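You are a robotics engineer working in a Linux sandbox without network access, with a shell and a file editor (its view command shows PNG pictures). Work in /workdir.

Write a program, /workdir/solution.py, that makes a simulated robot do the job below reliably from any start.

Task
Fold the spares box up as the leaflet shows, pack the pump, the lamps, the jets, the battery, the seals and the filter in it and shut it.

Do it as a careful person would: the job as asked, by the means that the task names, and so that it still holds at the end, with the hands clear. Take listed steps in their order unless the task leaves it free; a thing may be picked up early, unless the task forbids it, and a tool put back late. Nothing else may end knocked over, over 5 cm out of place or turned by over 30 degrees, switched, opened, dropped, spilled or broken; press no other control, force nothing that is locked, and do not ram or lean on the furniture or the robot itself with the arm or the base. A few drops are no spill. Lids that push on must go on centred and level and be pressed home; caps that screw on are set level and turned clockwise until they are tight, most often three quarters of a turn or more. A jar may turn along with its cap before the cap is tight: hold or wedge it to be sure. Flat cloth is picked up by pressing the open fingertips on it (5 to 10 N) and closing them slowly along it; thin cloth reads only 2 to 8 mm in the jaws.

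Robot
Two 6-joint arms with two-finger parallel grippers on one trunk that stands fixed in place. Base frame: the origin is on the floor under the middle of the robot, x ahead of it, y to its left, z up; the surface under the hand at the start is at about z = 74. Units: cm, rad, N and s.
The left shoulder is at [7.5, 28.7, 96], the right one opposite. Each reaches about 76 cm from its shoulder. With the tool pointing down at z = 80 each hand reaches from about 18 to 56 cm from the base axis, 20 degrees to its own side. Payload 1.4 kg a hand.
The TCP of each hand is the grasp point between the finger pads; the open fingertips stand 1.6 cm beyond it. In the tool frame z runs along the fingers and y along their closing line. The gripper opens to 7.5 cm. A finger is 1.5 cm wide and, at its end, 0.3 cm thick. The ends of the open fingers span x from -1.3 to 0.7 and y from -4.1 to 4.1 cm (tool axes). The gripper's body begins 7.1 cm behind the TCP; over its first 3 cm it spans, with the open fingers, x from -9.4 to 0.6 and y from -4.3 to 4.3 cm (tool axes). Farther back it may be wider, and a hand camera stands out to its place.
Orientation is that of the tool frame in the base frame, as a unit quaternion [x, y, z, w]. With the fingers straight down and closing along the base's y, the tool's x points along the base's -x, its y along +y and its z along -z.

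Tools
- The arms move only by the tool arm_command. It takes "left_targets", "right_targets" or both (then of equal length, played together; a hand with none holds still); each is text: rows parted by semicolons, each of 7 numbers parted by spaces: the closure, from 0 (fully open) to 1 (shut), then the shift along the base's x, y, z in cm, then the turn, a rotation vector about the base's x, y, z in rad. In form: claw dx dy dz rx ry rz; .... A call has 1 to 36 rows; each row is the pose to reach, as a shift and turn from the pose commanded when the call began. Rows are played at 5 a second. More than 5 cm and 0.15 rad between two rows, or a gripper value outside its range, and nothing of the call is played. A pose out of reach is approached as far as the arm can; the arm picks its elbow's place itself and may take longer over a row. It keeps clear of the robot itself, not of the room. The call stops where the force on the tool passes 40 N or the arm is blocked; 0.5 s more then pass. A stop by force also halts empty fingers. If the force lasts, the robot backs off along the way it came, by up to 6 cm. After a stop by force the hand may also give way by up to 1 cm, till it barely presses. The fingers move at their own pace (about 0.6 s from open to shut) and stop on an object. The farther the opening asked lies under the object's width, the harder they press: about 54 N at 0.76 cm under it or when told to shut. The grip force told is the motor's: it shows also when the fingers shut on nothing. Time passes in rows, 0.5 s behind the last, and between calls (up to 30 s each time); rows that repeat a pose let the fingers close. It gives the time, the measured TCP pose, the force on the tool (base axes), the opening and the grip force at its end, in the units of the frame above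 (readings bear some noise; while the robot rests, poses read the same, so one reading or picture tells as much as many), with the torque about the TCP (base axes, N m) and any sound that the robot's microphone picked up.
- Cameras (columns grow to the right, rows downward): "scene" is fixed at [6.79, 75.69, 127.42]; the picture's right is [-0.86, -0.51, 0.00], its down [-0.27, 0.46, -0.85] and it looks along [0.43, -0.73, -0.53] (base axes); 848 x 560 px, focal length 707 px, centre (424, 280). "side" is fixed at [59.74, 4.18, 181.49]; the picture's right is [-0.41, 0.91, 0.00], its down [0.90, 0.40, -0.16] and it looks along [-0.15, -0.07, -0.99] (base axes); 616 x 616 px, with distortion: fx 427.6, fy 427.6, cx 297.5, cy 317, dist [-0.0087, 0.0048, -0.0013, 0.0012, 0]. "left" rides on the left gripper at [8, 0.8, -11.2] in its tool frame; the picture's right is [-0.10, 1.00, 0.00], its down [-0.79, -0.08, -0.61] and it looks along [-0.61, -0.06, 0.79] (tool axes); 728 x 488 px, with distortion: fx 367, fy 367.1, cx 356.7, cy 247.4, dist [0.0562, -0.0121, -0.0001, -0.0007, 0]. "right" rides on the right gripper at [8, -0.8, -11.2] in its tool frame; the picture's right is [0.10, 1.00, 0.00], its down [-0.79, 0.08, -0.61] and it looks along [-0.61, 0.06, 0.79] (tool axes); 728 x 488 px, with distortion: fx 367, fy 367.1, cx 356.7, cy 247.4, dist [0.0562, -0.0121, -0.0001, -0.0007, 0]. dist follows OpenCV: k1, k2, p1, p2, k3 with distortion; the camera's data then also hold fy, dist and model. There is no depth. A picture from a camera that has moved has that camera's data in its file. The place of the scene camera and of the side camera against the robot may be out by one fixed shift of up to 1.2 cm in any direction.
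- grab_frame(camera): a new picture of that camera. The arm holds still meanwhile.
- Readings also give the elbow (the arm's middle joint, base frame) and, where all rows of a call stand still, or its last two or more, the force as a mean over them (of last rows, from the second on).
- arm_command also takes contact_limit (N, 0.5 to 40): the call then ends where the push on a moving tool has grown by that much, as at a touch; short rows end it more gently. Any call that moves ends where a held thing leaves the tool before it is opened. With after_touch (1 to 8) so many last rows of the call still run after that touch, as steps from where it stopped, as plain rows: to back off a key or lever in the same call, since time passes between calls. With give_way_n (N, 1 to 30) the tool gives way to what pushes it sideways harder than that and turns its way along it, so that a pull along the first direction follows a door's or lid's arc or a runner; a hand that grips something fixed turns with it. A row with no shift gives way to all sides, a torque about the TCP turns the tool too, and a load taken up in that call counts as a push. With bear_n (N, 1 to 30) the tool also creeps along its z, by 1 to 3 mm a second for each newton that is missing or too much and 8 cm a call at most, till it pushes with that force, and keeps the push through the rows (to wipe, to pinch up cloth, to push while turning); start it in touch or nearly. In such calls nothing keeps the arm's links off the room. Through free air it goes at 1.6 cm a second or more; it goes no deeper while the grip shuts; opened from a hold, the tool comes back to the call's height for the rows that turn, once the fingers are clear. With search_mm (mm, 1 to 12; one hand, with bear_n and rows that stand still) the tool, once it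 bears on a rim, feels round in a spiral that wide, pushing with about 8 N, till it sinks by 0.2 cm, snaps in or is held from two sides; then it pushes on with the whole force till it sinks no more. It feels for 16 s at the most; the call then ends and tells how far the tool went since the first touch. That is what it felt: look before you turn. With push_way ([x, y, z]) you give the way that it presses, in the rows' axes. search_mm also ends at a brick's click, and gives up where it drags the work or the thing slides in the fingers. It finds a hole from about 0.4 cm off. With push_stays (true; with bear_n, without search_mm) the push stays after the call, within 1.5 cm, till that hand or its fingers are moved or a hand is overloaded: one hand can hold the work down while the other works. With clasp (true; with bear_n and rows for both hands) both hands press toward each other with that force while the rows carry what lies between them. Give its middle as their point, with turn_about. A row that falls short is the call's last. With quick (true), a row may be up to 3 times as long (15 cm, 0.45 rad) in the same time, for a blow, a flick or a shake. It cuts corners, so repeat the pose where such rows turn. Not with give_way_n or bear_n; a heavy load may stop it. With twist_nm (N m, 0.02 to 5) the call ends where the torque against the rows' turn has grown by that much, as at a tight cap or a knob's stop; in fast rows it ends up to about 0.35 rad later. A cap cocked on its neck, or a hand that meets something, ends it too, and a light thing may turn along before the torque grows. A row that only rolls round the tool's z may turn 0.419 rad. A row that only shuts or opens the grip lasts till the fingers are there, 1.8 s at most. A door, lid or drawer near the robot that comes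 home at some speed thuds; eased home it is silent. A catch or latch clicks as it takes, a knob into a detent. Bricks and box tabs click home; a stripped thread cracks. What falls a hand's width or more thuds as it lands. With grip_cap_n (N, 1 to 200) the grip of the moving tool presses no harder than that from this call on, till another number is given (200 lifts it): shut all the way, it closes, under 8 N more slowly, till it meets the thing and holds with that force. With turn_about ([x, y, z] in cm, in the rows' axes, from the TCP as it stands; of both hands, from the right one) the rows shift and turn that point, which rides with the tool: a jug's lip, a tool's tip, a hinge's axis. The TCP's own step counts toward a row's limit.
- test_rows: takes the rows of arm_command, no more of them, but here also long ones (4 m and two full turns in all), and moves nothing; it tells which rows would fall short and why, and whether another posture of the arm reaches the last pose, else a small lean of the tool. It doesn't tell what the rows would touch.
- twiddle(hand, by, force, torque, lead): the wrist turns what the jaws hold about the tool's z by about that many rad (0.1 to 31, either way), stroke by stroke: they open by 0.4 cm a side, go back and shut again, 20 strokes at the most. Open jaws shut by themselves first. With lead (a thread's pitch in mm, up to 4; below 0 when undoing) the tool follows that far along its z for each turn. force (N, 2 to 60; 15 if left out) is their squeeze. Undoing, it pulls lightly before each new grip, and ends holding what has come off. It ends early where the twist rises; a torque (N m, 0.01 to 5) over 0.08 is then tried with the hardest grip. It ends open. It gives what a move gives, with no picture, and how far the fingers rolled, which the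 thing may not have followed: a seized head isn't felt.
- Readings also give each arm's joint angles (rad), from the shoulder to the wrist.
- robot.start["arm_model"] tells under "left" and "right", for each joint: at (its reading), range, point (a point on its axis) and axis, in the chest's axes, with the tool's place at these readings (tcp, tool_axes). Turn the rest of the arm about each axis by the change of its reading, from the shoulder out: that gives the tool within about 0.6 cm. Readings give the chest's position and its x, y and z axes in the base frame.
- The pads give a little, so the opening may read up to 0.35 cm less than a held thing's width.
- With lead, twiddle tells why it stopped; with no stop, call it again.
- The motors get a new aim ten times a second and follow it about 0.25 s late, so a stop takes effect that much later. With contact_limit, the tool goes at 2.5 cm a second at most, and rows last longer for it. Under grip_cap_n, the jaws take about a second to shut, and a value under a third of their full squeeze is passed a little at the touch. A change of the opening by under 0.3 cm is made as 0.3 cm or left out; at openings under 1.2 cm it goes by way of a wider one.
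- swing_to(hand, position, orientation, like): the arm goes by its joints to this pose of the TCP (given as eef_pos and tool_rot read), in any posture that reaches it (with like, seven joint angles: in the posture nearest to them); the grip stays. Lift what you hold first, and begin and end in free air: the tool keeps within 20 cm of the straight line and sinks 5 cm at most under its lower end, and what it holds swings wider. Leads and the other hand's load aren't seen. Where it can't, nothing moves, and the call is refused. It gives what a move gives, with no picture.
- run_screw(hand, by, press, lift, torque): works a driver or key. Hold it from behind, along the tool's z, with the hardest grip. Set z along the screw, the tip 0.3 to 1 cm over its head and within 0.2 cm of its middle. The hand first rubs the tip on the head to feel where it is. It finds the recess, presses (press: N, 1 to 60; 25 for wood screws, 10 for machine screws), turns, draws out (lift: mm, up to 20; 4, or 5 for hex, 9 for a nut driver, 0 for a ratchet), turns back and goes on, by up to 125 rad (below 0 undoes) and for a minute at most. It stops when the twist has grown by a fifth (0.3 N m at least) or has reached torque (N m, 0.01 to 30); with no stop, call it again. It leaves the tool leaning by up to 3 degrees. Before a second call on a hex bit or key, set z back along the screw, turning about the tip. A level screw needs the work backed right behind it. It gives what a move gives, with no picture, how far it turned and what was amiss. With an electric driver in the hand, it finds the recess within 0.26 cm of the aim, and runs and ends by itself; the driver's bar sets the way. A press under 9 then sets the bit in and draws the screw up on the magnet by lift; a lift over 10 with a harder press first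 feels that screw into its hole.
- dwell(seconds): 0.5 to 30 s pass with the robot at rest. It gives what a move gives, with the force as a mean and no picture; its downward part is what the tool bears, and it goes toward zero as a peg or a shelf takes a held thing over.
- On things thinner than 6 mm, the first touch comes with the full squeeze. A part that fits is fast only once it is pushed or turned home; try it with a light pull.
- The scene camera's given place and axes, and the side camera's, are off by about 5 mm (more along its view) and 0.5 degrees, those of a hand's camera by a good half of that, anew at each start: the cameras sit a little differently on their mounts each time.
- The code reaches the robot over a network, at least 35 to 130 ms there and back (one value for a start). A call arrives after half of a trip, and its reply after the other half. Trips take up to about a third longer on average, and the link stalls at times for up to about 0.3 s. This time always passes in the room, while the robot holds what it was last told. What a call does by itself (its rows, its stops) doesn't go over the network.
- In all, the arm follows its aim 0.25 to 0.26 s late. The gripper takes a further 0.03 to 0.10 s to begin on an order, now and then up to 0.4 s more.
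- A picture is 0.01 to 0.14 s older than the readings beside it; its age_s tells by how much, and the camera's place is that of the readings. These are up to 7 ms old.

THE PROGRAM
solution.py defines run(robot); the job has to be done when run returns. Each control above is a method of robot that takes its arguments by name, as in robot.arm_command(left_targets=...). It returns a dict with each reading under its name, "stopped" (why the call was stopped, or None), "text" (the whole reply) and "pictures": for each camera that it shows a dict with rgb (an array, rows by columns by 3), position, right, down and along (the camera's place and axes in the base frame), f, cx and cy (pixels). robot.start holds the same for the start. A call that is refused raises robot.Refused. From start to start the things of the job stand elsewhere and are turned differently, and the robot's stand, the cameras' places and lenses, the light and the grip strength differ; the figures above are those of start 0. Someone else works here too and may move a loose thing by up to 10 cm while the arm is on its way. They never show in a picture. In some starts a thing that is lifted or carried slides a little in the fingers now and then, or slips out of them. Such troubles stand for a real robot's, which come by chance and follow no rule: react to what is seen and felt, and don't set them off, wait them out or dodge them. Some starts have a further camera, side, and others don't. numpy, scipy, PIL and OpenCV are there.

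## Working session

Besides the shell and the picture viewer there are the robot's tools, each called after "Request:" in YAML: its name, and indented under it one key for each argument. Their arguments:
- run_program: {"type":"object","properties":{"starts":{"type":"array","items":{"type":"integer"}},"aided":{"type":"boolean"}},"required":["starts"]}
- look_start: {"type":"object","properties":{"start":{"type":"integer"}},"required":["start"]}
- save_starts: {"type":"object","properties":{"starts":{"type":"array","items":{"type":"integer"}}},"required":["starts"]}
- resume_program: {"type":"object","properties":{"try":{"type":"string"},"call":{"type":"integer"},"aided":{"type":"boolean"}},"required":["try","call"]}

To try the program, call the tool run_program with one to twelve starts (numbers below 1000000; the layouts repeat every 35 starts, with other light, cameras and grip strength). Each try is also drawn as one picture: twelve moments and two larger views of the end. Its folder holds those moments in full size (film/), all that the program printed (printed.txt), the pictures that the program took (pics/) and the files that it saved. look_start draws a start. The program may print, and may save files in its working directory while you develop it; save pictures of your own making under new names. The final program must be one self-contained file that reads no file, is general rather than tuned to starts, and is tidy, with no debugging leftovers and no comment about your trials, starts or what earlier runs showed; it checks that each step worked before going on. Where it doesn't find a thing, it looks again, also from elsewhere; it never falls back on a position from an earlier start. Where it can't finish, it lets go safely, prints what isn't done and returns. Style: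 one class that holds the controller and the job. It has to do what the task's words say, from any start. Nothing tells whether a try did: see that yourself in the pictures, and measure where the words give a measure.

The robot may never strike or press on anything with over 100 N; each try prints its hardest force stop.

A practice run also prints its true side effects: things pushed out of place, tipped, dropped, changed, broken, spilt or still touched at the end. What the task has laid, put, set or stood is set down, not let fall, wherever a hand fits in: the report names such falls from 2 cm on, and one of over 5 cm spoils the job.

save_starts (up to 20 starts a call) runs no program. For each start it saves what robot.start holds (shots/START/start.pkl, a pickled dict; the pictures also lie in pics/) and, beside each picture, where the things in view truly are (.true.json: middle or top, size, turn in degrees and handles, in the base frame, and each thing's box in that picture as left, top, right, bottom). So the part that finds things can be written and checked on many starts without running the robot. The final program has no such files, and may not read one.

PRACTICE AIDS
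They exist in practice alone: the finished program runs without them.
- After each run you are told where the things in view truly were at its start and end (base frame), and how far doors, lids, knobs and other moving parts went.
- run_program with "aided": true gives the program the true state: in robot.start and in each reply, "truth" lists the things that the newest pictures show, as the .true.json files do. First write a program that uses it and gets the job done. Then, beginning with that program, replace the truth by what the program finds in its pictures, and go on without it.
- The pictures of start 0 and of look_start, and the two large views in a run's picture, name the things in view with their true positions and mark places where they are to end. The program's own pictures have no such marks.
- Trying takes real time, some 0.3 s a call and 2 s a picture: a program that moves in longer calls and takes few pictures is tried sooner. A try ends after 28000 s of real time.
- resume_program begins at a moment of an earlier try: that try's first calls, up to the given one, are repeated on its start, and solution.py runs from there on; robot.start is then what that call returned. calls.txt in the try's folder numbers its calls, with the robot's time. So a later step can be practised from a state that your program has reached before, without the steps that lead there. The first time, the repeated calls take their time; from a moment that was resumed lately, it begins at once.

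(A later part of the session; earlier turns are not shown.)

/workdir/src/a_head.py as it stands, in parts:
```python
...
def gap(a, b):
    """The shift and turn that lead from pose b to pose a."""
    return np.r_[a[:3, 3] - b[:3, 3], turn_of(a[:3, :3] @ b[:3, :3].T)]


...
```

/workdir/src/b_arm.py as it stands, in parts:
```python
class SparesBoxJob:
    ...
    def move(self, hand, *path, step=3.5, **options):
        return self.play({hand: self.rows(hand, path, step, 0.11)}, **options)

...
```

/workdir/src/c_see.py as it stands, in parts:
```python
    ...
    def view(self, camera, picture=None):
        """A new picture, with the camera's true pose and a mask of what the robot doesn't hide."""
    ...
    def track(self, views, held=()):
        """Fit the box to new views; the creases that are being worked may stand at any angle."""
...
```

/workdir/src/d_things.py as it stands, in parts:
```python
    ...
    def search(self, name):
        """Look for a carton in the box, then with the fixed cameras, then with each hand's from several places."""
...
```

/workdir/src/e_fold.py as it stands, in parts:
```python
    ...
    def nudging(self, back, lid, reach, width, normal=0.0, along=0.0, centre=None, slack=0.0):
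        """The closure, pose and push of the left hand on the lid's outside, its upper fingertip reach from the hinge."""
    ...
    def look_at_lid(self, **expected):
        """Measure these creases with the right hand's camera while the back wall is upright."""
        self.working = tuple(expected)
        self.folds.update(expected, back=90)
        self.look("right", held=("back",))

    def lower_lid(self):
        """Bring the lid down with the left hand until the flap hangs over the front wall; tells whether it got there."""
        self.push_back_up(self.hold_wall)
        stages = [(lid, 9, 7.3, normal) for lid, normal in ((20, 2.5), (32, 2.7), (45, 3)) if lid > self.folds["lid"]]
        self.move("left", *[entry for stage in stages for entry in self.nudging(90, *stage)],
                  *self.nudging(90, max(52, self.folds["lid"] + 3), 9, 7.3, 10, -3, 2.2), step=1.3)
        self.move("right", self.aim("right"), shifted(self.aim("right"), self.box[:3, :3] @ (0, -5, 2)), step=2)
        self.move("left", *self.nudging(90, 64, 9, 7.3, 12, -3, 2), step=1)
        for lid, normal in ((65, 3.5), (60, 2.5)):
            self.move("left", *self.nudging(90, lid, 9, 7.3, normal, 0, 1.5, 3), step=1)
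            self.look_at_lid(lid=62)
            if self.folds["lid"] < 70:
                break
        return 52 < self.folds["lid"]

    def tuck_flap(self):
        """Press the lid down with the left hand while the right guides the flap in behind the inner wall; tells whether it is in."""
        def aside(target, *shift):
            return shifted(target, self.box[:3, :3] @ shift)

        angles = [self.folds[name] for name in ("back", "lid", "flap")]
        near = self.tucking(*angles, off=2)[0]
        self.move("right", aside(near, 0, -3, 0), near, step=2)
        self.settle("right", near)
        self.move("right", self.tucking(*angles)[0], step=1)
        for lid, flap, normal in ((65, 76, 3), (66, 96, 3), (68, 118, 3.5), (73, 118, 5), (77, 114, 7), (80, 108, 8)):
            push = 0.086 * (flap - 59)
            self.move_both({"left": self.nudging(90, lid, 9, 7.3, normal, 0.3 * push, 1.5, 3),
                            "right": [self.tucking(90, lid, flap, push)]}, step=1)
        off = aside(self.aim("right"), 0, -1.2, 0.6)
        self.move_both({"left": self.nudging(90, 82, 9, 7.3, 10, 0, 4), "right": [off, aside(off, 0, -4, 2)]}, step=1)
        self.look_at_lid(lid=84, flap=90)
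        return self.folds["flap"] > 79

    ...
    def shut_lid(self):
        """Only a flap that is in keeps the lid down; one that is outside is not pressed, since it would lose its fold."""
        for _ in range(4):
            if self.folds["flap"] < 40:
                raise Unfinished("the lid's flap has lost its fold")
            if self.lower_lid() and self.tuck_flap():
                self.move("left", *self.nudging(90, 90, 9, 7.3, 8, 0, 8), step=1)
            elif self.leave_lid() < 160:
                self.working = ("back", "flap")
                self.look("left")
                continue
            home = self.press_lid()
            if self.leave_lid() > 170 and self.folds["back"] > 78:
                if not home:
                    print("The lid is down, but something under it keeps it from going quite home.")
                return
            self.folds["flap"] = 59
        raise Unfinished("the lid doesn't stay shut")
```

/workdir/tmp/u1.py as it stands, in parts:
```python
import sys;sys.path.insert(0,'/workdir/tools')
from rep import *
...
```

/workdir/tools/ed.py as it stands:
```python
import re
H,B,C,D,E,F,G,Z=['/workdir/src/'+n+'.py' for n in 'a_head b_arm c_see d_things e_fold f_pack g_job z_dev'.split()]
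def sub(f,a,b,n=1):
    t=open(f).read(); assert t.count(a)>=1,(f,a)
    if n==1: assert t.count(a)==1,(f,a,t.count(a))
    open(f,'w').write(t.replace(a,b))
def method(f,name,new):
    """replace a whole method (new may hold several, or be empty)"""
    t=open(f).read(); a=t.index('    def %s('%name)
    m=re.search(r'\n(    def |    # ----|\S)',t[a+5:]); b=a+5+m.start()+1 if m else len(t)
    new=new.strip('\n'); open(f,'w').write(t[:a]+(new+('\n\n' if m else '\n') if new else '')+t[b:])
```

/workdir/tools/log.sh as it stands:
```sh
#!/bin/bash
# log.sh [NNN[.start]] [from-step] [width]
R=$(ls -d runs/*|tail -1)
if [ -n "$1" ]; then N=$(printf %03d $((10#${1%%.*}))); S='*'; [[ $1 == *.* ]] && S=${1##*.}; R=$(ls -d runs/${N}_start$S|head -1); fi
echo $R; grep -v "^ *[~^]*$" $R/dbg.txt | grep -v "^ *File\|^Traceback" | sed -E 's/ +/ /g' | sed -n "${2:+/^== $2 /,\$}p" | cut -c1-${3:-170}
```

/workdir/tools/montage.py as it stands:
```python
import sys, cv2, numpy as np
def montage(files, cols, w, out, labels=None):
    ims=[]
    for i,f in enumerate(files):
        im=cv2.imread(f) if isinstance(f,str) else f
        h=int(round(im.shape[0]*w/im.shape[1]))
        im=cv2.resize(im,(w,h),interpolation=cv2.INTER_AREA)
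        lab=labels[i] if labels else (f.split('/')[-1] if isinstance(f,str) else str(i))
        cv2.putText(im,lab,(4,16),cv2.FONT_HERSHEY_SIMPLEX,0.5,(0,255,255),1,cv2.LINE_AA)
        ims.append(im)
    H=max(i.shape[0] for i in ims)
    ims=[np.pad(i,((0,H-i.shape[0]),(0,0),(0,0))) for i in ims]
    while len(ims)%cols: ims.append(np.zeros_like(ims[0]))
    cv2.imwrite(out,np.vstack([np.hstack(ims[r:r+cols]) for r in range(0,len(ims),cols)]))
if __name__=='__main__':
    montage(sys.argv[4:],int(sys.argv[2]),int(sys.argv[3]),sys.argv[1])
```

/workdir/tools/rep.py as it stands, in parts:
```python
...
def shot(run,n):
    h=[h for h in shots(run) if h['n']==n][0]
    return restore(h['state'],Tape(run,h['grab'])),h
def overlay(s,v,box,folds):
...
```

View /workdir/tmp/m.png

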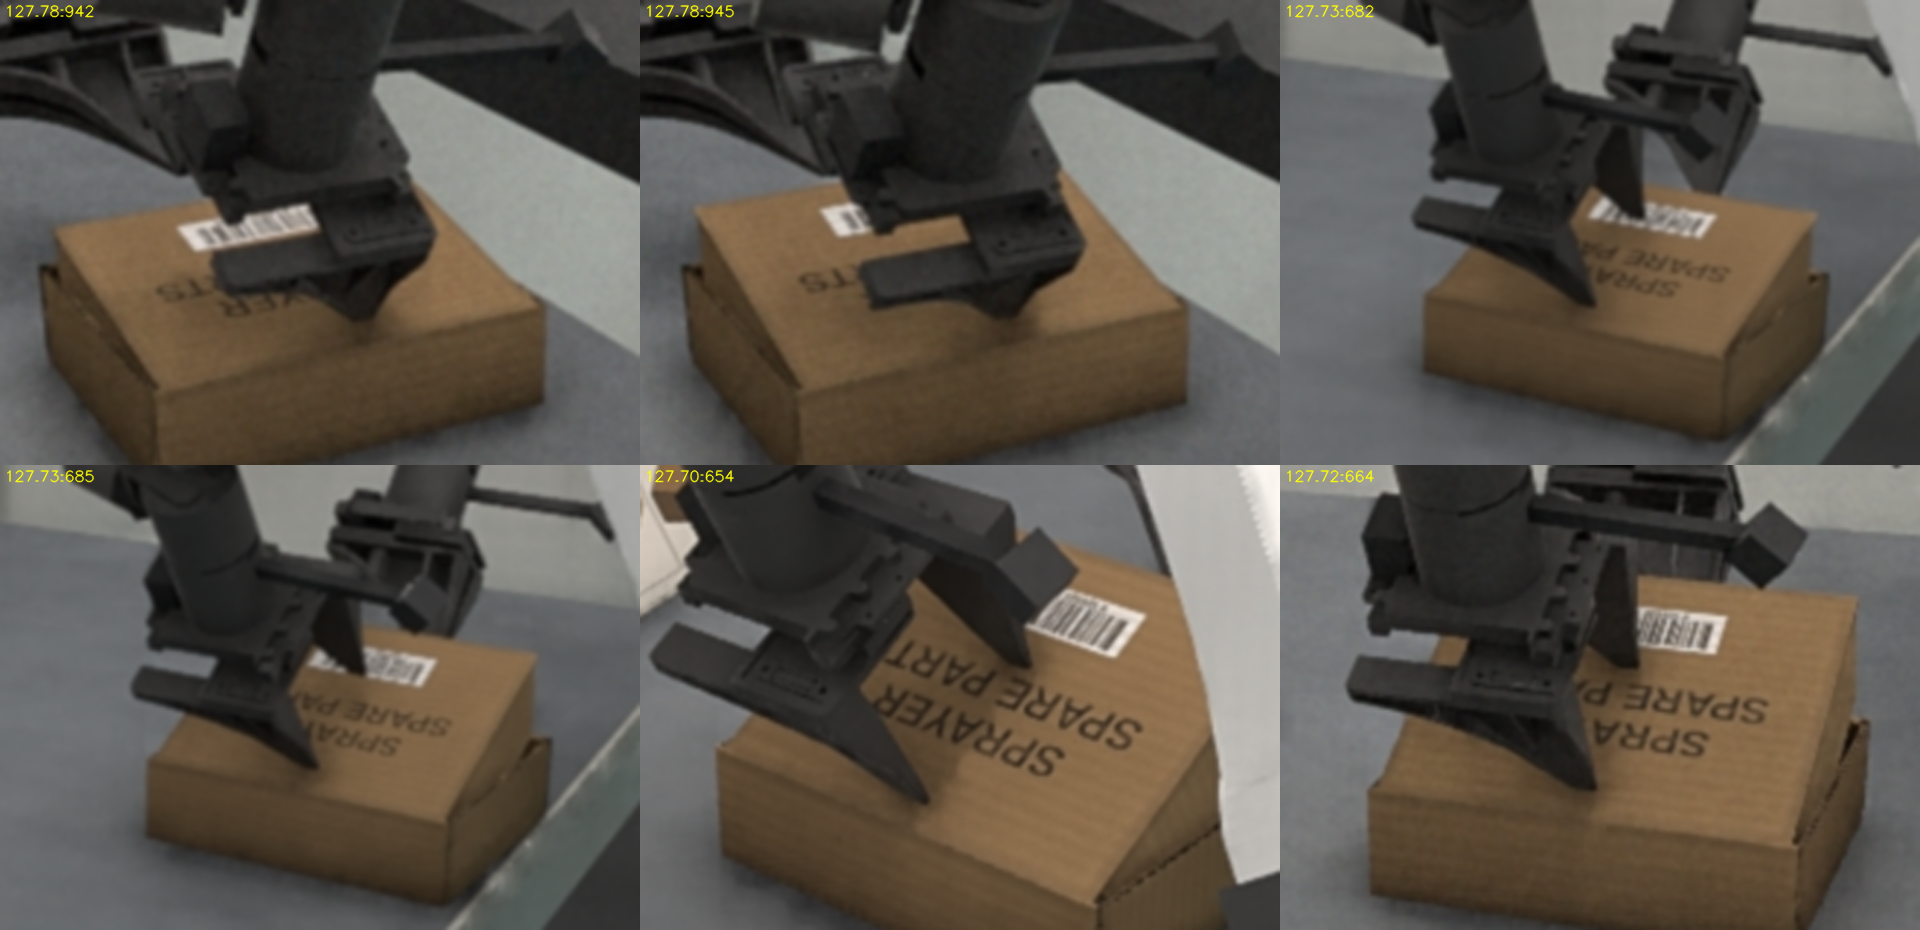

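```bash
cd /workdir && grep -n "def " src/c_see.py && sed -n '/def edge_strength/,/def look(/p' src/c_see.py
```

```text
4:    def camera_pose(self, picture):
7:    def view(self, camera, picture=None):
22:    def place(self, view):
29:    def unhidden(self, view):
51:    def lens_shift(self, view):
61:        def seen(shift):
79:    def covered(self, frames, eye, points, margin):
92:    def outline(self, view, box, folds, panels=None):
122:    def edge_strength(self, view, edges, reach):
135:    def fit_box(self, views, box, folds, box_spread, fold_spread, view_spread, reaches, panels=None):
187:    def pivot(self, view):
195:    def top_view(self, view, key, grid):
200:    def find_box(self, views, yaws, folds):
223:    def scan_folds(self, views, box, folds, name):
232:        def parts(option, wanted):
251:    def track(self, views, held=()):
253:        def doubt(view):
256:        def adopt(state):
261:        def fit(state, reaches, loose, panels):
267:        def better(*results):
285:    def look(self, hand, held=()):
304:    def overlook(self, hand, height=25):
309:    def locate_view(self, view):
321:    def calibrate(self, sightings):
333:        def residuals(x):
349:    def survey_poses(self, hand):
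358:    def find_blank(self):
371:    def survey(self):
    def edge_strength(self, view, edges, reach):
        """How much each place along the edges' normals looks like the end of a card face."""
        offsets = np.arange(-reach - 3, reach + 3.1, 0.5)
        line = edges["pixels"][:, None] + offsets[:, None] * edges["normals"][:, None]
        warm, light, tint, clear = (sample(view[key], line) for key in ("warm", "light", "tint", "clear"))
        inner, outer = slice(4, -8), slice(8, -4)
        drop = (warm[:, inner] - warm[:, outer]) / (np.maximum(warm[:, :-12], 0) + 15)
        change = (light[:, inner] - light[:, outer]) / (light[:, :-12] + 15)
        shade = np.where(edges["cut"][:, None], np.maximum(change, -0.7 * change), abs(change))
        strength = np.where(edges["free"][:, None], drop, 2 * shade)
        strength *= (tint[:, :-12] > 0.22) & (clear[:, :-12] > 0.99) & (clear[:, 12:] > 0.99)
        return strength, offsets[6:-6]

    def fit_box(self, views, box, folds, box_spread, fold_spread, view_spread, reaches, panels=None):
        """Fit the box's pose, its creases and the views' poses to the edges in the pictures.

        The spreads tell how far each may be off. Returns the box, the folds, the information
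        matrix of all unknowns and the share of the expected edges that were found."""
        size = 6 + len(CREASES)
        spread = np.r_[box_spread, np.radians([fold_spread.get(name, 1.0) for name in CREASES]),
                       np.concatenate([view_spread(view) for view in views])]
        total, folds = np.zeros(len(spread)), dict(folds)
        for reach in reaches:
            found = []
            for view in views:
                edges = self.outline(view, box, folds, panels)
                near = reach if view["camera"] in HANDS else max(2, round(reach / 3))
                strength, offsets = self.edge_strength(view, edges, near)
                offset, height = peak(np.minimum(strength, 0.6 + 0.1 * strength) * (1 - 0.3 * (offsets / near) ** 2), offsets)
                edges["targets"] = edges["pixels"] + offset[:, None] * edges["normals"]
                edges["trust"] = np.where(edges["free"], 1.0 * (height > 0.2), 0.35 * (height > 0.13))
                edges["trust"] *= ~edges["slot"] | (reach <= 5)
                edges["scale"] = max(0.6, near / 5)
                found.append(edges)
            for _ in range(3):
                frames = panel_frames(box, folds)
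                stack = np.array(list(frames.values()))
                pivots = np.array([apply(frames[name], (*PANELS[name][1], CARD / 2)) for name in CREASES])
                axes = np.array([frames[name][:3, :2] @ PANELS[name][2] for name in CREASES])
                normal, pull, hits, expected = np.diag(spread ** -2.0), total / spread ** 2, [], []
                for k, (view, edges) in enumerate(zip(views, found)):
                    frame = stack[edges["panel"]]
                    points = np.einsum("nij,nj->ni", frame[:, :3, :3], edges["local"]) + frame[:, :3, 3]
                    pixels = project(view, points)
                    miss = ((pixels - edges["targets"]) * edges["normals"]).sum(1)
                    grade = np.stack([((project(view, points + 0.01 * axis) - pixels) * edges["normals"]).sum(1) / 0.01
                                      for axis in np.eye(3)], 1)
                    slope = np.zeros((len(points), len(spread)))
                    slope[:, :6] = np.c_[grade, np.cross(points - box[:3, 3], grade)]
                    slope[:, 6:size] = (np.cross(axes, points[:, None] - pivots) * grade[:, None]).sum(2) * CARRIES[edges["panel"]]
                    slope[:, size + 6 * k:size + 6 * k + 6] = -np.c_[grade, np.cross(points - self.pivot(view), grade)]
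                    weight = edges["trust"] / (1 + (miss / edges["scale"]) ** 2) / (2.5 * edges["scale"]) ** 2
                    normal += slope.T @ (slope * weight[:, None])
                    pull += slope.T @ (weight * miss)
                    hits.append((edges["free"] & (edges["trust"] > 0) & (abs(miss) < 1.5)).sum())
                    expected.append(edges["free"].sum())
                step = -np.linalg.solve(normal, pull)
                total += step
                box = about(box[:3, 3], step[:6]) @ box
                folds = {name: folds[name] + np.degrees(step[6 + k]) for k, name in enumerate(CREASES)}
                for k, view in enumerate(views):
                    view["pose"] = about(self.pivot(view), step[size + 6 * k:size + 6 * k + 6]) @ view["pose"]
        return {"box": box, "folds": folds, "information": normal, "hits": sum(hits), "share": sum(hits) / (sum(expected) + 1),
                "first share": (hits[0] + 5) / (expected[0] + 5)}

    def pivot(self, view):
        """The point about which a view's pose is least sure to turn: a hand's TCP, or the camera."""
        if view["camera"] in HANDS:
            return (view["pose"] @ inverse(self.mount[view["camera"]]))[:3, 3]
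        return view["pose"][:3, 3]

    # ---------------------------------------------------------------- finding the blank, calibration

    def top_view(self, view, key, grid):
        pixels = project(view, grid)
        seen = (sample(view["clear"], pixels) > 0.99) & (apply(inverse(view["pose"]), grid)[..., 2] > 1)
        return sample(view[key], pixels), seen

    def find_box(self, views, yaws, folds):
        """The box's rough pose: its shape, as each camera would see it, is slid and turned over the card-coloured places."""
        cell = 0.75
        grid = table_grid(np.arange(-15, 105, cell), np.arange(-75, 75, cell), TABLE + CARD)
        span = np.arange(-49, 50) * cell
        votes = []
        for view in views:
            tint, seen = self.top_view(view, "tint", grid)
            votes.append((seen * np.clip((tint - 0.27) / 0.12, -1, 1) * (tint < 0.95)).astype(np.float32))
        flat = max(map(abs, folds.values())) < 5
        best = (-np.inf, None)
        for yaw in yaws:
            frames = panel_frames(pose(self.box[:3, 3], rot("z", yaw)), folds)
            points = table_grid(span, span, CARD).reshape(-1, 3) + self.box[:3, 3]
            scores = 0
            for view, vote in [(views[0], sum(votes))] if flat else zip(views, votes):
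                shape = self.covered(frames, view["pose"][:3, 3], points, 0.2)[1].reshape(99, 99).astype(np.float32)
                scores = scores + cv2.matchTemplate(vote, shape, cv2.TM_CCORR)
            i, j = np.unravel_index(scores.argmax(), scores.shape)
            if scores[i, j] > best[0]:
                best = (scores[i, j], pose(grid[i + 49, j + 49] - (0, 0, CARD), rot("z", yaw)))
        return best[1] if best[0] * cell ** 2 > 250 else None

    def scan_folds(self, views, box, folds, name):
        """The angles of a crease, and of the creases that go with it, that agree best with the pictures."""
        coarse = np.arange(0, 97, 6.0)
        options = {"front": [{"front": a, "top": b, "inner": b} for a in coarse for b in coarse],
                   "back": [{"back": a, "lid": b} for a in coarse for b in coarse]}
        options = options.get(name, [{name: a} for a in (np.arange(30, 98.0) if name == "lid" else np.arange(0, 124, 3.0))])
        moved = CARRIES[:, CREASES.index(name)]
        scores = np.array([-0.02 * sum(abs(angle - folds[key]) for key, angle in option.items()) for option in options])

        def parts(option, wanted):
            return {key: frame for (key, frame), taken in zip(panel_frames(box, {**folds, **option}).items(), wanted) if taken}

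        for view in views:
            eye = view["pose"][:3, 3]
            crease = apply(parts({}, moved)[name], (*PANELS[name][1], 0))
            span = np.linspace(-24, 24, 61)
            points = table_grid(span, span, 0).reshape(-1, 3) @ view["pose"][:3, :3].T + crease
            tint, seen = self.top_view(view, "tint", points)
            seen &= ~self.covered(parts({}, ~moved), eye, points, 0.3)[1]
            points, votes = points[seen], 0.3 * np.clip((tint[seen] - 0.27) / 0.12, -1, 1)
            scores += [votes[self.covered(parts(option, moved), eye, points, 0.0)[1]].sum() for option in options]
        for k in np.argsort(-scores)[:45]:
            for view in views:
                edges = self.outline(view, box, {**folds, **options[k]}, moved)
                strength, _ = self.edge_strength(view, edges, 4 if view["camera"] in HANDS else 1)
                scores[k] += 100 + (np.clip(strength.max(1, initial=0), 0, 0.45) - 0.17).sum()
        return options[scores.argmax()]

    def track(self, views, held=()):
        """Fit the box to new views; the creases that are being worked may stand at any angle."""
        def doubt(view):
            return np.repeat((0.3, 0.01) if view["camera"] in HANDS else (0.03, 0.0004), 3)

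        def adopt(state):
            for view, frame in zip(views, state["poses"]):
                view["pose"] = frame
            return state

        def fit(state, reaches, loose, panels):
            spread = {name: 6.0 if name in loose else 0.02 if name in (*self.locked, *held) else 3.0 for name in CREASES}
            adopt(state)
            result = self.fit_box(views, state["box"], state["folds"], (1.5, 1.5, 0.02, 0.001, 0.001, 0.08), spread, doubt, reaches, panels)
            return {**result, "poses": [view["pose"] for view in views]}

        def better(*results):
            return adopt(max(results, key=lambda result: result["hits"]))

        sure = ~CARRIES[:, [CREASES.index(name) for name in self.working]].any(1)
        expected = {"box": self.box, "folds": self.folds, "poses": [view["pose"] for view in views]}
        rough = fit(expected, (45, 30, 18, 10, 5), (), sure)
        for guess in [{}] + [guess for name in self.working for guess in GUESSES.get(name, ())]:
            if rough["share"] < 0.55:
                state = adopt({**expected, "folds": {**self.folds, **guess}})
                state["box"] = self.find_box(views, heading(self.box) + np.arange(-48, 49, 4), state["folds"])
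                rough = adopt(rough) if state["box"] is None else better(rough, fit(state, (30, 18, 10, 5), (), sure))
        loose = {}
        for name in self.working:
            loose.update(self.scan_folds(views, rough["box"], {**rough["folds"], **loose}, name))
        rough["folds"].update(loose)
        fine = fit(rough, (18, 10, 5, 3) if loose.keys() & {"top", "lid"} else (10, 5, 3), loose, None)
        return fine if fine["first share"] > 0.8 else better(fine, fit(rough, (30, 18, 10, 5, 3), loose, None))

    def look(self, hand, held=()):
```

```bash
cd /workdir && cat > tmp/e1.py <<'EOF'
import sys;sys.path.insert(0,'/workdir/tools')
from ed import *
sub(E,'''        """Bring the lid down with the left hand until the flap hangs over the front wall; tells whether it got there."""
''','''        """Bring the lid down with the left hand until the flap hangs over the front wall, high enough to swing in.

        Tells by how many newtons the push had to be eased for that, or None if the lid didn't get there."""
''')
sub(E,'''        for lid, normal in ((65, 3.5), (60, 2.5)):
            self.move("left", *self.nudging(90, lid, 9, 7.3, normal, 0, 1.5, 3), step=1)
            self.look_at_lid(lid=62)
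            if self.folds["lid"] < 70:
                break
        return 52 < self.folds["lid"]

    def tuck_flap(self):''','''        for ease in (0, 2, 4, 6, 8.5, 11, 14):
            self.move("left", *self.nudging(90, 65, 9, 7.3, 3.5 - ease, 0, 1.5, 3), step=1)
            self.look_at_lid(lid=62)
            if self.folds["lid"] < 69:
                return ease if self.folds["lid"] > 52 else None
        return None

    def tuck_flap(self, ease):''')
sub(E,'''        for lid, flap, normal in ((65, 76, 3), (66, 96, 3), (68, 118, 3.5), (73, 118, 5), (77, 114, 7), (80, 108, 8)):
''','''        for lid, flap, normal in ((65, 76, 3 - ease), (66, 96, 3 - ease), (68, 118, 3.5 - ease), (73, 118, 5 - ease / 2),
                                  (77, 114, 7), (80, 108, 8)):
''')
sub(E,'''"right": [off, aside(off, 0, -4, 2)]}, step=1)
''','''"right": [off, aside(off, 0, -4, 2)]}, step=1)
        self.move("right", aside(off, 0, -8, -1), step=2)
''')
sub(E,'''            if self.lower_lid() and self.tuck_flap():
''','''            ease = self.lower_lid()
            if ease is not None and self.tuck_flap(ease):
''')
EOF
python3 tmp/e1.py && python3 tools/build.py - 127.78:20 127.73:20 'verbose=("tuck_flap","lower_lid")' 'eye="scene"'; sed -n 200,315p src/b_arm.py
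```

```text
resume runs/127_start78 call 926
resume runs/127_start73 call 667
2197 lines
            way = self.way(hand, here, joints, target, step, change)
            elbow = np.maximum([angles[2] for angles in (joints, *way)], 0.4)
            for k, joints in enumerate(way, 1):
                exerted = self.bearable(hand, joints, push + k / len(way) * (force - push))
                last, command = command, self.forward(hand, joints + self.lean(hand, joints, exerted))[0]
                lengths = np.linalg.norm(gap(command, last).reshape(2, 3), axis=1) / (4.9, 0.148)
                count = 1 + int(max(*lengths, abs(np.log(elbow[k] / elbow[k - 1])) / elbow_pace))
                rows += [(blend(last, command, part / count), closure, exerted) for part in range(1, count + 1)]
            here, push = target, force
        if not rows or np.isscalar(path[-1]):
            rows += [(command, closure, push)] * 2
        return rows

    def way(self, hand, here, joints, target, step, change):
        """Joint angles row by row: along the straight line where the arm can follow it, else by the joints."""
        def shares(shift, turn):
            count = int(np.ceil(max(1, (shift + 0.25 * change) / step, turn / min(0.125, 0.06 * step) + change / 4)))
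            return np.arange(1, count + 1) / count

        straight = [joints]
        for share in shares(*np.linalg.norm(gap(target, here).reshape(2, 3), axis=1)):
            step_angles, miss = self.motor_angles(hand, blend(here, target, share), straight[-1])
            straight.append(step_angles)
            if miss > 1.0:
                break
        else:
            return straight[1:]
        goal, miss = self.posture(hand, target)
        if miss > 4.0:
            raise Unfinished(f"the {hand} hand can't reach {np.round(target[:3, 3])}")
        poses = [self.forward(hand, joints + share * (goal - joints))[0] for share in np.linspace(0, 1, 11)]
        pace = 10 * np.max([np.linalg.norm(gap(a, b).reshape(2, 3), axis=1) for a, b in zip(poses, poses[1:])], 0)
        return [joints + share * (goal - joints) for share in shares(*pace)]

    def play(self, rows, **options):
        """Play rows of one hand or both; tells whether they were stopped."""
        length = max(map(len, rows.values()))
        rows = {hand: part + part[-1:] * (length - len(part)) for hand, part in rows.items()}
        for first in range(0, length, 36):
            texts = {}
            for hand, part in rows.items():
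                start = self.mirrored(self.command[hand])
                texts[self.limb(hand) + "_targets"] = ";".join(
                    " ".join(f"{value:.4f}" for value in (np.clip(closure, 0, 1), *gap(self.mirrored(target), start)))
                    for target, closure, _ in part[first:first + 36])
            self.take(self.robot.arm_command(**texts, **options))
            self.watcher = None
            for hand, part in rows.items():
                self.command[hand], self.closure[hand], self.push[hand] = part[first:first + 36][-1]
            for hand in HANDS:
                if self.reading["stopped"] or self.limb(hand) + " hand out of reach" in self.reading["text"]:
                    self.command[hand], self.push[hand] = self.forward(hand, self.joints(hand))[0], np.zeros(6)
            if self.reading["stopped"]:
                return True
        return False

    def take_stock(self, hand):
        """In free air the tool comes to rest at its command, unless a stop has changed that unnoticed."""
        def astray():
            return np.linalg.norm(gap(self.command[hand], self.forward(hand, self.joints(hand))[0]) * (1, 1, 1, 15, 15, 15))

        if astray() > 0.6:
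            self.rest(1)
        if astray() > 0.9:
            self.command[hand] = self.forward(hand, self.joints(hand))[0]

    def move(self, hand, *path, step=3.5, **options):
        return self.play({hand: self.rows(hand, path, step, 0.11)}, **options)

    def move_both(self, paths, step=3.5, **options):
        return self.play({hand: self.rows(hand, path, step) for hand, path in paths.items()}, **options)

    def obstacles(self, but=None):
        """Points on the box and on the cartons."""
        points = [apply(frame, FACES[name]) for name, frame in panel_frames(self.box, self.folds).items()]
        return np.vstack(points + [apply(carton["pose"], block(carton["size"], 0.8))
                                   for name, carton in self.cartons.items() if name != but])

    def travel(self, hand, target, closure, *then, lowest=8.0):
        """Go to target over the top of everything on the way; fingers that are to open let go first."""
        if self.closure[hand] == 1 > closure:
            self.release(hand, self.aim(hand))
        here = self.aim(hand)
        if np.linalg.norm(gap(here, target) * (1, 1, 0, 6, 6, 6)) < 3:
            return self.move(hand, closure, target, *then)
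        start, end, points = apply(here, TIP), apply(target, TIP), self.obstacles()
        way = (end - start)[:2]
        share = np.clip((points - start)[:, :2] @ way / (way @ way + 1e-6), 0, 1)
        near = np.linalg.norm((points - start)[:, :2] - share[:, None] * way, axis=1) < 13
        level = max(TABLE + lowest, points[near, 2].max(initial=0) + 3.0)
        out, over = ([self.above(hand, place, level - tip[2])] * 2 if tip[2] < level - 0.5 else []
                     for place, tip in ((here, start), (target, end)))
        unload = [here] if self.push[hand].any() else []
        return self.move(hand, *unload, *out, closure, *over, target, *then)

    def home(self, hand):
        return pose((30, 30 if hand == "left" else -30, TABLE + 26), DOWN)

    def park(self, hand):
        if np.linalg.norm(gap(self.aim(hand), self.home(hand))[:3]) > 3:
            self.travel(hand, self.home(hand), 0, lowest=12)
            self.take_stock(hand)

    def settle(self, hand, target, tolerance=0.15, axes=(1, 1, 1)):
        """Make up for the joints' friction until the fingertips are at target."""
        for _ in range(3):
            miss = (apply(target, TIP) - apply(self.real(hand), TIP)) * axes
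            if np.linalg.norm(miss) < tolerance or np.linalg.norm(miss) > 1.5:
                break
            self.move(hand, shifted(self.aim(hand), miss))

    def lower(self, hand, target, height):
        """Come to rest right over target, then go straight down to it."""
        over = self.above(hand, target, height)
        self.settle(hand, over, axes=(1, 1, 0))
        return self.move(hand, shifted(target, gap(self.aim(hand), over)[:3] * (1, 1, 0)), step=1.2)
```

```bash
cd /workdir && tools/log.sh 127.80 2 170 | awk '/^== 4/{exit} 1' | cut -c1-170
```

```text
runs/127_start80
== 2 the right side call 89 t 118
 89 t=118 pry right S+ far side
 89 t=118 slide
 91 look r (34.9,1.3,-9) sh 0.92,0.89/225 dr -0.1,0.1,0.0 err -0.0,-0.0,-0.0 S+=-0 
 102 look r (36.3,-3.0,-12) sh 0.98,0.91/356 dr -0.0,-0.0,0.0 err 0.0,0.0,-0.8 S+=-0(0) 
 104 t=140 slide
 106 look r (36.3,-3.0,-12) sh 0.99,0.99/241 dr -0.0,0.2,0.1 err 0.0,-0.0,-0.8 S+=-0 
 117 look r (40.3,0.4,-3) sh 1.00,0.91/335 dr -0.1,0.0,0.1 err 0.0,-0.1,-0.1 S+=-1(0) 
 120 look r (40.3,0.4,-3) sh 0.99,0.92/399 dr -0.2,0.1,0.2 err 0.0,-0.1,-0.1 S+=-0(0) 
 133 look r (40.5,0.3,-3) sh 0.99,0.92/389 dr -0.2,0.0,0.1 err -0.0,-0.1,0.1 S+=0(0) 
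 136 t=190 pry right S+ far side
 147 look r (40.5,0.3,-3) sh 0.99,0.91/387 dr -0.2,0.0,0.1 err 0.0,-0.0,0.0 S+=0(0) 
 149 t=211 pry right S+ far side
 159 look r (40.6,0.2,-3) sh 0.99,0.91/389 dr -0.2,0.1,0.1 err -0.0,-0.1,-0.0 S+=0(0) 
 162 t=233 pry right S+ far side
 171 look r (40.5,0.2,-3) sh 0.99,0.91/389 dr -0.2,0.0,0.1 err -0.0,-0.1,-0.2 S+=-0(0) 
 174 t=254 pry right S+ far side
 185 look r (40.5,0.2,-3) sh 0.99,0.92/388 dr -0.2,0.1,0.1 err -0.0,-0.1,-0.2 S+=-0(0) 
 187 t=276 pry right S+ far side
 197 look r (40.5,0.2,-3) sh 0.99,0.91/390 dr -0.2,0.0,0.1 err -0.0,-0.0,-0.2 S+=-0(0) 
 200 t=298 pry right S+ far side
 210 look r (40.6,0.1,-3) sh 0.99,0.91/387 dr -0.2,0.1,0.1 err -0.0,-0.1,-0.1 S+=0(0) 
 213 t=320 pry right S+ far side
 223 look r (40.5,0.1,-3) sh 0.98,0.91/389 dr -0.2,0.1,0.1 err -0.1,-0.1,-0.2 S+=0(0) 
 225 t=339 pry right S+ far side
 236 look r (40.7,0.0,-3) sh 0.99,0.92/388 dr -0.2,0.1,0.1 err 0.0,-0.1,0.0 S+=0(0) 
 239 t=363 pry right S+ far side
 247 look r (40.8,-0.0,-3) sh 0.99,0.92/389 dr -0.2,0.0,0.1 err -0.0,-0.0,0.0 S+=0(1) 
 250 t=383 pry right S+ far side
 258 look r (41.0,-0.1,-3) sh 0.99,0.91/384 dr -0.2,0.1,0.1 err -0.0,-0.0,-0.7 S+=2(2) 
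 261 t=404 pry right S+ far side
 261 t=404 slide
 263 look r (41.0,-0.2,-3) sh 1.00,0.92/248 dr -0.1,0.1,0.1 err -0.0,-0.1,-0.6 S+=2 
 272 look r (39.6,-0.1,-5) sh 0.99,0.91/340 dr -0.1,0.0,0.1 err 0.0,-0.1,-0.8 S+=2(2) 
 275 look r (39.6,-0.0,-5) sh 1.00,0.91/352 dr -0.1,0.1,0.1 err 0.0,-0.0,-0.8 S+=2(2) 
 288 look r (39.6,-0.0,-5) sh 0.97,0.90/333 dr -0.2,0.0,0.1 err -0.0,-0.0,0.2 S+=25(26) 
 ! withdraw: a side doesn't stay up
 292 look r (39.6,-0.0,-5) sh 0.99,0.91/390 dr -0.0,0.1,0.0 err -0.0,-0.0,0.1 S+=24(26) 
 294 t=459 pry right S+ far side
 295 look r (39.6,-0.0,-5) sh 0.97,0.90/344 dr -0.2,0.1,0.1 err -0.0,-0.0,0.2 S+=25(26) 
 308 look r (39.5,0.1,-5) sh 0.94,0.88/322 dr -0.2,0.0,0.0 err 0.0,0.1,0.0 S+=44(43) 
 311 t=486 pry right S+ far side
 324 look r (38.9,-0.0,-4) sh 0.91,0.87/308 dr -0.2,0.1,0.0 err 0.0,-0.0,0.0 S+=66(66) 
 327 t=512 bend right S+
 333 look r (38.7,-0.1,-4) sh 0.98,0.89/297 dr -0.2,-0.0,-0.0 err 0.0,-0.0,-0.8 S+=87(87) 
== 3 the right front ear call 335 t 532
 337 look l (38.7,-0.1,-4) sh 0.86,0.88/272 dr -0.0,0.0,0.1 err -0.0,-0.0,-0.9 F+=-10 
 345 look r (38.7,-0.1,-4) sh 0.90,0.85/235 dr -0.0,0.1,-0.0 err 0.0,0.0,-0.8 F+=92(-11) 
 348 look r (38.7,-0.1,-4) sh 0.93,0.87/221 dr -0.2,0.0,0.0 err 0.0,-0.0,-0.8 F+=-3(-11) 
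 355 look r (38.5,-0.2,-4) sh 1.00,0.89/230 dr -0.1,-0.1,0.0 err -0.1,-0.2,-0.3 F+=96(86) 
```

```bash
cd /workdir && cat > tmp/p1.py <<'EOF'
import glob,re
for r in sorted(glob.glob('/workdir/runs/12[37]_start*')+glob.glob('/workdir/runs/110_start*')):
    try: L=open(r+'/dbg.txt').read().split('\n')
    except: continue
    seq={};cur=None
    for l in L:
        m=re.search(r't=\d+ pry \w+ (\S+) (.*)',l)
        if m: cur=m.group(1);key=m.group(2);seq.setdefault(key,[]).append(None);continue
        if re.search(r't=\d+ (bend|lift_lid|tilt)',l) or l.startswith('=='): cur=None
        if cur and 'look' in l:
            m=re.search(re.escape(cur)+r'=(-?\d+)(\((-?\d+)\))?',l)
            if m: seq[key][-1]=int(m.group(3) or m.group(1))
    tb=[l for l in L if 'table' in l and 'mirror' in l]
    print(r.split('/')[-1].replace('_start','.'),re.search(r'\[ *([-\d.]+)',tb[0]).group(1) if tb else '', ' | '.join(f"{k[0]+k.split()[-1][0]} "+','.join(map(str,v)) for k,v in seq.items()))
EOF
python3 tmp/p1.py
```

```text
110.12 23.3 ns 0,0,0,0,0,0,0,0,0,0,0,0,0,0,0,0,0,0,0,0,19,30,61 | fs 4,24,40,67 | nw 24,41,66 | fw 17,37,68 | ll 24,41
110.17 27.7 fs 4,26,66 | ns 6,24,38,65 | fw 8,29,67 | nw 23,39,65 | ll 24,42
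110.18 26.5 fs 0
110.19 20.9 fs 0,0,0,0,1,2,2,2,21,36,66 | ns 15,26,38,63 | fw 6,28,75 | nw 24,42,67 | ll 23,39
110.23 23.3 
110.24 17.7 fs 23,39,67 | ns 12,26,38,64 | fw 9,28,50,68 | nw 0,24,40,65 | ll 23,41
110.25 22.9 fs 5,26,64 | ns 20,33,66 | fw 20,40,67 | nw 24,40,64 | ll 23,40
110.27 22.5 fs 1,1,2,22,39,65 | ns 22,38,64 | fw 7,28,67 | nw 23,37,65 | ll 24,41
110.28 27.7 fs 4,24,42,67 | ns 0,7,25,66 | fw 24,40,67 | nw 24,41,65 | ll 24,41
110.29 17.7 fs 3,23,40,67 | ns 19,32,64 | fw 24,38,67 | nw 23,40,66 | ll 22,40
110.30 22.1 fs 4,23,39,67 | ns 22,37,64 | fw 19,35,66 | nw 8,26,43,65 | ll 12,30
110.33 22.1 ns 18,33,65 | fs 3,4,4,24,42,67 | nw 24,40,66 | fw 5,7,25,43,67 | ll 23,74
123.36 22.9 fs 6,29,63 | ns 19,32,65 | fw 7,28,36,67 | nw 22,41,65 | ll 24,40
123.42 22.1 fs 4,23,39,67 | ns 8,19,34,63 | fw 7,28,52,67 | nw 23,39,67 | ll 23,40
123.45 17.7 
123.47 23.3 ns 10,27,70 | fs 6,27,73 | nw 24,38,67 | fw 7,23,41,66 | ll 23,40
123.51 17.3 
123.53 26.5 fs 20,36,66 | ns 10,29,64 | fw 6,8,26,47,67 | nw 14,32,60 | ll 24,40
123.54 20.9 fs 4,6,22,11,26,36,11,22,37,13,23,38,66 | ns 8,18,32,62 | fw 6,24,43,67 | nw 6,27,64 | ll 23,39
123.58 23.3 fs 5,28,74 | ns 10,23,36,64 | fw 5,21,41,67 | nw 14,34,65 | ll 23,38
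123.60 23.3 fs 6,28,64 | ns 4,19,32,62 | fw 23,45,67 | nw 23,40,66 | ll 23,40
123.65 21.7 fs 4,25,41,66 | ns 20,34,64 | fw 20,37,67 | nw 22,40,66 | ll 23,39
123.67 32.5 fs 5,28,67 | ns 17,32,66 | fw 0,0,0,0,0,0,0,0,0,0,0,0,0,0,0,0,0,1,1,23,37,67 | nw 9,29,64 | ll 23,40,72
123.68 22.5 ns 11,26,36,63 | fs 23,40,66 | nw 24,40,65 | fw 10,29,68 | ll 23,39
127.102 32.5 fs 5,24,41,66 | ns 17,32,65 | fw 6,8,21,38,67 | nw 9,30,66,68 | ll 23,40
127.70 27.7 fs 6,28,63 | ns 10,25,38,62 | fw 25,45,68 | nw 22,38,65 | ll 22,35
127.72 22.5 fs 21,37,66 | ns 10,27,58 | fw 10,26,53 | nw 6,26,73 | ll 23,39
127.73 27.7 fs 21,28,74 | ns 5,25,40,66 | fw 9,26,51,67 | nw 22,39,66 | ll 23,40
127.74 27.7 fs 8,30,67 | ns 9,26,40,65 | fw 9,30,63 | nw 9,30,73 | ll 23,39
127.75 27.7 fs 0,24,40,64 | ns 11,27,69 | fw 23,38,67 | nw 7,27,73 | ll 24,40
127.76 27.3 fs 0,3,2,9,28,65 | ns 12,28,55 | fw 23,39,67 | nw 12,30,72 | ll 22,36
127.77 22.1 fs 21,36,57 | ns 19,32,63 | fw 9,28,52,67 | nw 22,38,64 | ll 22,36
127.78 22.1 fs 0,20,29,62 | ns 8,18,29,58,64 | fw 0,2,2,2,12,8,7,14,32,67 | nw 0,0,0,0,0,0,0,22,10,18,30 | ll 24,40
127.79 26.5 fs 21,38,69 | ns 5,26,41,62 | fw 8,28,49,67 | nw 0,24,41,62 | ll 23,40
127.80 17.7 fs 0,0,0,0,0,0,0,0,0,1,2,26,43,66 | ns 22,35,59 | fw 6,30,67 | nw 23,40,67 | ll 23,40
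127.86 16.9 fs 5,24,41,66 | ns 6,24,37,63 | fw 6,6,5,8,27,67 | nw 23,39,68 | ll 23,41
```

```bash
cd /workdir && cat tools/build.py; cat exp/q1.py; tools/log.sh 123.67 9 150 | awk '/^== 10/{exit} 1' | cut -c1-130 | head -70; grep -n "STATIONS\|^LEANS\|^TIP\|^STIFF" -A3 src/a_head.py | head -40; sed -n '/^def across/,/^$/p' src/a_head.py
```

```text
"""build.py [exp.py|- [RUN[.START]:STEP|RUN[.START]:@CALL ...] [last=N]] : no args -> the final program"""
import sys,glob,base64,zlib,pickle
parts=sorted(glob.glob('src/[a-h]_*.py'))
txt=''.join(open(f).read() for f in parts)
args=[a for a in sys.argv[1:] if '=' not in a];opts=[a for a in sys.argv[1:] if '=' in a]
if args:
    txt+=open('src/z_dev.py').read()
    sts={}
    for f in args[1:]:
        raw=None
        if ':' in f:
            r,k=f.split(':');r,_,sn=r.partition('.');R=glob.glob(f'runs/{int(r):03d}_start{sn or "*"}')[0];f=R+f'/ck_{k}.pkl'
            if k[0]=='@': raw=[h for h in pickle.load(open(R+'/shots.pkl','rb'))['shots'] if h['n']==int(k[1:])][0]['state']
        raw=raw or open(f,'rb').read();d=pickle.loads(raw);sts[d['reading']['t']]=base64.b64encode(zlib.compress(raw)).decode();print('resume',f.split('/ck')[0],'call',d['_n'])
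    txt+='\nSTATES = %r\n'%sts+(open(args[0]).read() if args[0]!='-' else 'class Exp(Dev): pass\n')
    txt+=''.join(f'Exp.{o}\n' for o in opts)
    txt+='''
def run(robot):
    s = Exp(robot, STATES[min(STATES, key=lambda t: abs(t - robot.start["t"]))] if STATES else None)
    try:
        s.exp()
    except Exception:
        say("".join(traceback.format_exc().splitlines(True)[-14:])); print(traceback.format_exc()[-150:])
    s.ck('end')
    pickle.dump({"grabs": s.robot.grabs, "shots": s.shots}, open("shots.pkl", "wb"))
'''
else:
    txt+='\n\ndef run(robot):\n    SparesBoxJob(robot).run()\n'
open('solution.py','w').write(txt);compile(txt,'solution.py','exec');print(len(txt.split('\n')),'lines')
class Exp(Dev):
    verbose = ("pry", "land")
    eye = "scene"
    def exp(s):
        name = s.working[0]
        hand, along, work = ("right", -6.3, "far side") if name[0] == "side" else ("left", 22.5, "far wing")
        s.look(hand)
        for k in range(2):
            s.pry(hand, name, along, work, k)
runs/123_start67
== 9 the right wing call 405 t 792
 405 t=792 pry left W+ far wing
 407 look l (39.2,-0.1,-1) sh 0.53,0.69/179 dr 0.1,-0.3,-0.2 err -0.0,0.4,0.8 W+=1(1) 
 417 look l (39.2,-0.1,-1) sh 0.58,0.72/183 dr 0.1,-0.3,-0.2 err 0.0,0.3,0.6 W+=0(0) 
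 419 t=821 pry left W+ far wing
 428 look l (39.3,0.1,-2) sh 0.54,0.71/183 dr 0.1,-0.3,-0.2 err 0.0,0.4,-0.0 W+=0(0) 
 431 t=844 pry left W+ far wing
 439 look l (39.3,0.1,-2) sh 0.59,0.73/186 dr 0.1,-0.3,-0.2 err 0.0,0.4,-0.1 W+=-0(0) 
 442 t=866 pry left W+ far wing
 450 look l (39.3,0.1,-2) sh 0.55,0.72/184 dr 0.1,-0.3,-0.2 err -0.1,0.4,0.7 W+=-0(0) 
 453 t=889 pry left W+ far wing
 464 look l (39.4,0.1,-2) sh 0.57,0.72/184 dr 0.1,-0.3,-0.2 err -0.0,0.4,0.6 W+=-0(0) 
 467 t=915 pry left W+ far wing
 478 look l (39.4,0.1,-3) sh 0.56,0.72/186 dr 0.1,-0.2,-0.2 err -0.0,0.3,0.5 W+=0(0) 
 480 t=938 pry left W+ far wing
 488 look l (39.4,0.2,-3) sh 0.58,0.72/187 dr 0.1,-0.3,-0.2 err 0.0,0.4,0.4 W+=0(0) 
 491 t=960 pry left W+ far wing
 500 look l (39.4,0.2,-3) sh 0.55,0.72/185 dr 0.1,-0.3,-0.2 err 0.0,0.4,0.3 W+=-0(0) 
 503 t=984 pry left W+ far wing
 511 look l (39.4,0.2,-3) sh 0.56,0.72/188 dr 0.1,-0.3,-0.2 err -0.1,0.4,0.2 W+=-0(0) 
 513 t=1005 pry left W+ far wing
 524 look l (39.5,0.3,-3) sh 0.56,0.70/186 dr 0.1,-0.2,-0.2 err -0.0,0.4,0.7 W+=-0(0) 
 526 t=1028 pry left W+ far wing
 536 look l (39.5,0.3,-3) sh 0.58,0.73/190 dr 0.1,-0.3,-0.2 err 0.0,0.4,0.6 W+=-0(0) 
 538 t=1051 pry left W+ far wing
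 548 look l (39.6,0.3,-4) sh 0.56,0.71/189 dr 0.1,-0.2,-0.2 err -0.0,0.3,0.4 W+=0(0) 
 ! withdraw: a wing doesn't stay up
 552 look r (39.6,0.3,-4) sh 0.95,0.83/288 dr 0.1,-0.3,-0.2 err 0.0,0.3,0.4 W+=0 
 554 t=1082 pry left W+ far wing
 556 look l (39.6,0.3,-4) sh 0.50,0.70/187 dr 0.1,-0.2,-0.2 err 0.0,0.3,0.4 W+=0(0) 
 566 look l (39.6,0.3,-4) sh 0.55,0.72/189 dr 0.1,-0.3,-0.2 err 0.0,0.3,0.3 W+=-0(0) 
 568 t=1111 pry left W+ far wing
 576 look l (39.6,0.3,-4) sh 0.56,0.71/190 dr 0.1,-0.2,-0.2 err 0.0,0.3,0.3 W+=-0(0) 
 578 t=1133 pry left W+ far wing
 586 look l (39.7,0.4,-4) sh 0.59,0.72/191 dr 0.1,-0.2,-0.2 err 0.1,0.4,0.1 W+=-0(0) 
 589 t=1154 pry left W+ far wing
 597 look l (39.7,0.4,-4) sh 0.55,0.70/190 dr 0.1,-0.3,-0.2 err -0.0,0.4,-0.1 W+=-0(0) 
 600 t=1178 pry left W+ far wing
 611 look l (39.7,0.4,-4) sh 0.60,0.72/196 dr 0.1,-0.2,-0.2 err 0.0,0.3,-0.1 W+=-0(0) 
 613 t=1202 pry left W+ far wing
 622 look l (39.7,0.4,-4) sh 0.60,0.71/193 dr 0.1,-0.2,-0.2 err -0.0,0.3,0.1 W+=1(1) 
 624 t=1224 pry left W+ far wing
 633 look l (39.7,0.5,-4) sh 0.60,0.72/191 dr 0.1,-0.2,-0.2 err 0.1,0.4,0.1 W+=1(1) 
 635 t=1245 pry left W+ far wing
 643 look l (39.6,0.5,-4) sh 0.56,0.71/192 dr 0.1,-0.3,-0.2 err 0.0,0.4,0.0 W+=23(23) 
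 645 t=1266 pry left W+ far wing
 656 look l (39.6,0.7,-5) sh 0.95,0.81/219 dr 0.4,-0.5,0.1 err 0.0,0.5,0.4 W+=40(37) 
 658 t=1290 pry left W+ far wing
 671 look l (39.6,0.7,-5) sh 0.84,0.78/214 dr 0.5,-0.5,0.1 err -0.1,0.5,0.1 W+=68(67) 
 673 t=1315 bend left W+
 679 look l (40.9,0.7,-5) sh 0.36,0.68/197 dr 0.1,-0.2,-0.4 err -0.0,0.4,0.6 W+=87(89) 
20:STIFFNESS = np.array([8000, 8000, 8000, 1000, 1000, 1000.0])  # N cm / rad
21-TABLE = 74.0
22-TABLE_LENGTH = 120.0
23-CARD = 0.3
--
26:TIP = np.array([0.0, 0.0, 1.5])
27-SET = 0.63  # the share of a fold, beyond its first 8 degrees, that a crease keeps
28-SETTING = 5.0  # seconds for which a fold is held
29:LEANS = (0, 12, 24, 35, 43)
30-FRONT_GRIP = 3.2  # X of the right hand on the front wall, which leaves room for the left hand beside it
31-# work: how far the middle of the box should stand from the table's front edge, its least and greatest x, its heading
32:STATIONS = {
33-    "far side": (3, 39.0, 40.0, -5),
34-    "near side": (13, 39.5, 47.0, -5),
35-    "front": (8, 40.2, 43.0, -5),
def across(flip, lean):
    """The tool's axes in a crease's frame: the fingers close across the crease and lean along it."""
    return rot("z", 90 * flip) @ rot("y", -lean) @ DOWN
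```

```bash
cd /workdir && head -12 runs/127_start78/dbg.txt | cut -c1-260; cat > tmp/o2.py <<'EOF'
import sys;sys.path.insert(0,'/workdir/tools')
from rep import *
from montage import montage
ims=[];lab=[]
for a in sys.argv[1:]:
    run,n=a.split(':');s,h=shot(run,int(n));kind,hand,*unsure=h['call']
    s.drift[hand]=np.eye(4)
    views=[s.view(c) for c in (hand,'scene')];s.working=tuple(unsure);p0=views[0]['pose'].copy();f=s.track(views,h.get('held',()))
    print(a,round(f['first share'],2),round(f['share'],2),f['hits'],gap(views[0]['pose'],p0)*(1,1,1,57,57,57))
    ims+=[overlay(s,views[0],f['box'],f['folds'])];lab+=[a]
montage(ims,2,900,'/workdir/tmp/m.png',lab)
EOF
python3 tmp/o2.py 127.78:428 127.78:441 127.78:588 127.78:611
```

```text
== 0 finding the blank and the cartons call 0 t 0
  calib 21 res [13.9  9.4  3.7  7.8  3.7  2.4  3.5  4.7  4.   3.6  5.5  4.4  4.2  3.4  5.3  5.5  6.1  8.2  5.7  9.6 11. ] lens [0.09 0.08 0.18] [ 0.02  0.33 -0.13]
  table [ 22.1 -64.4  58.8] mirror 1 box [44.35 -9.13] 43.77
  48 see pump(35.8,27.6) m0.11 e(0.0,0.3,1) lamps(57.0,22.8) m0.08 e(-0.7,-0.7,-4) jets(54.4,42.7) m0.08 e(-0.6,-0.3,1) battery(35.1,-44.5) m0.05 e(-1.4,-1.7,-1) seals(35.5,-35.8) m0.09 e(-1.2,-1.0,-1) filter(50.2,-34.0) m0.05 e(-1.0,-1.4,-3)
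== 1 making room on the table call 48 t 49
  50 see pump(36.5,26.7) m0.32 e(0.7,-0.6,-0)
  plan pump left lean 0 span 3.6 open 6.6 goal [36.1 42.6] 
  60 see pump(36.1,42.6) m0.24 e(1.2,-0.6,-2)
  62 see lamps(57.4,22.6) m0.13 e(-0.3,-0.9,-1)
  plan lamps left lean 10 span 4.0 open 7.0 goal [46.1 41.1] 
  73 see lamps(47.3,41.5) m0.07 e(1.2,-1.0,-1)
  76 see filter(49.8,-34.1) m0.08 e(-1.4,-1.5,-2)
127.78:428 0.45 0.8 163 [ 0.01 -0.03 -0.07 -0.24 -0.5   0.57]
127.78:441 0.45 0.8 175 [-0.41 -0.22  0.17 -0.08  0.46  0.63]
127.78:588 0.54 0.71 268 [-0.97  0.06  0.54 -0.95  0.52  0.53]
127.78:611 0.66 0.72 276 [-1.05  0.01  0.43 -0.9   0.26  0.89]
```

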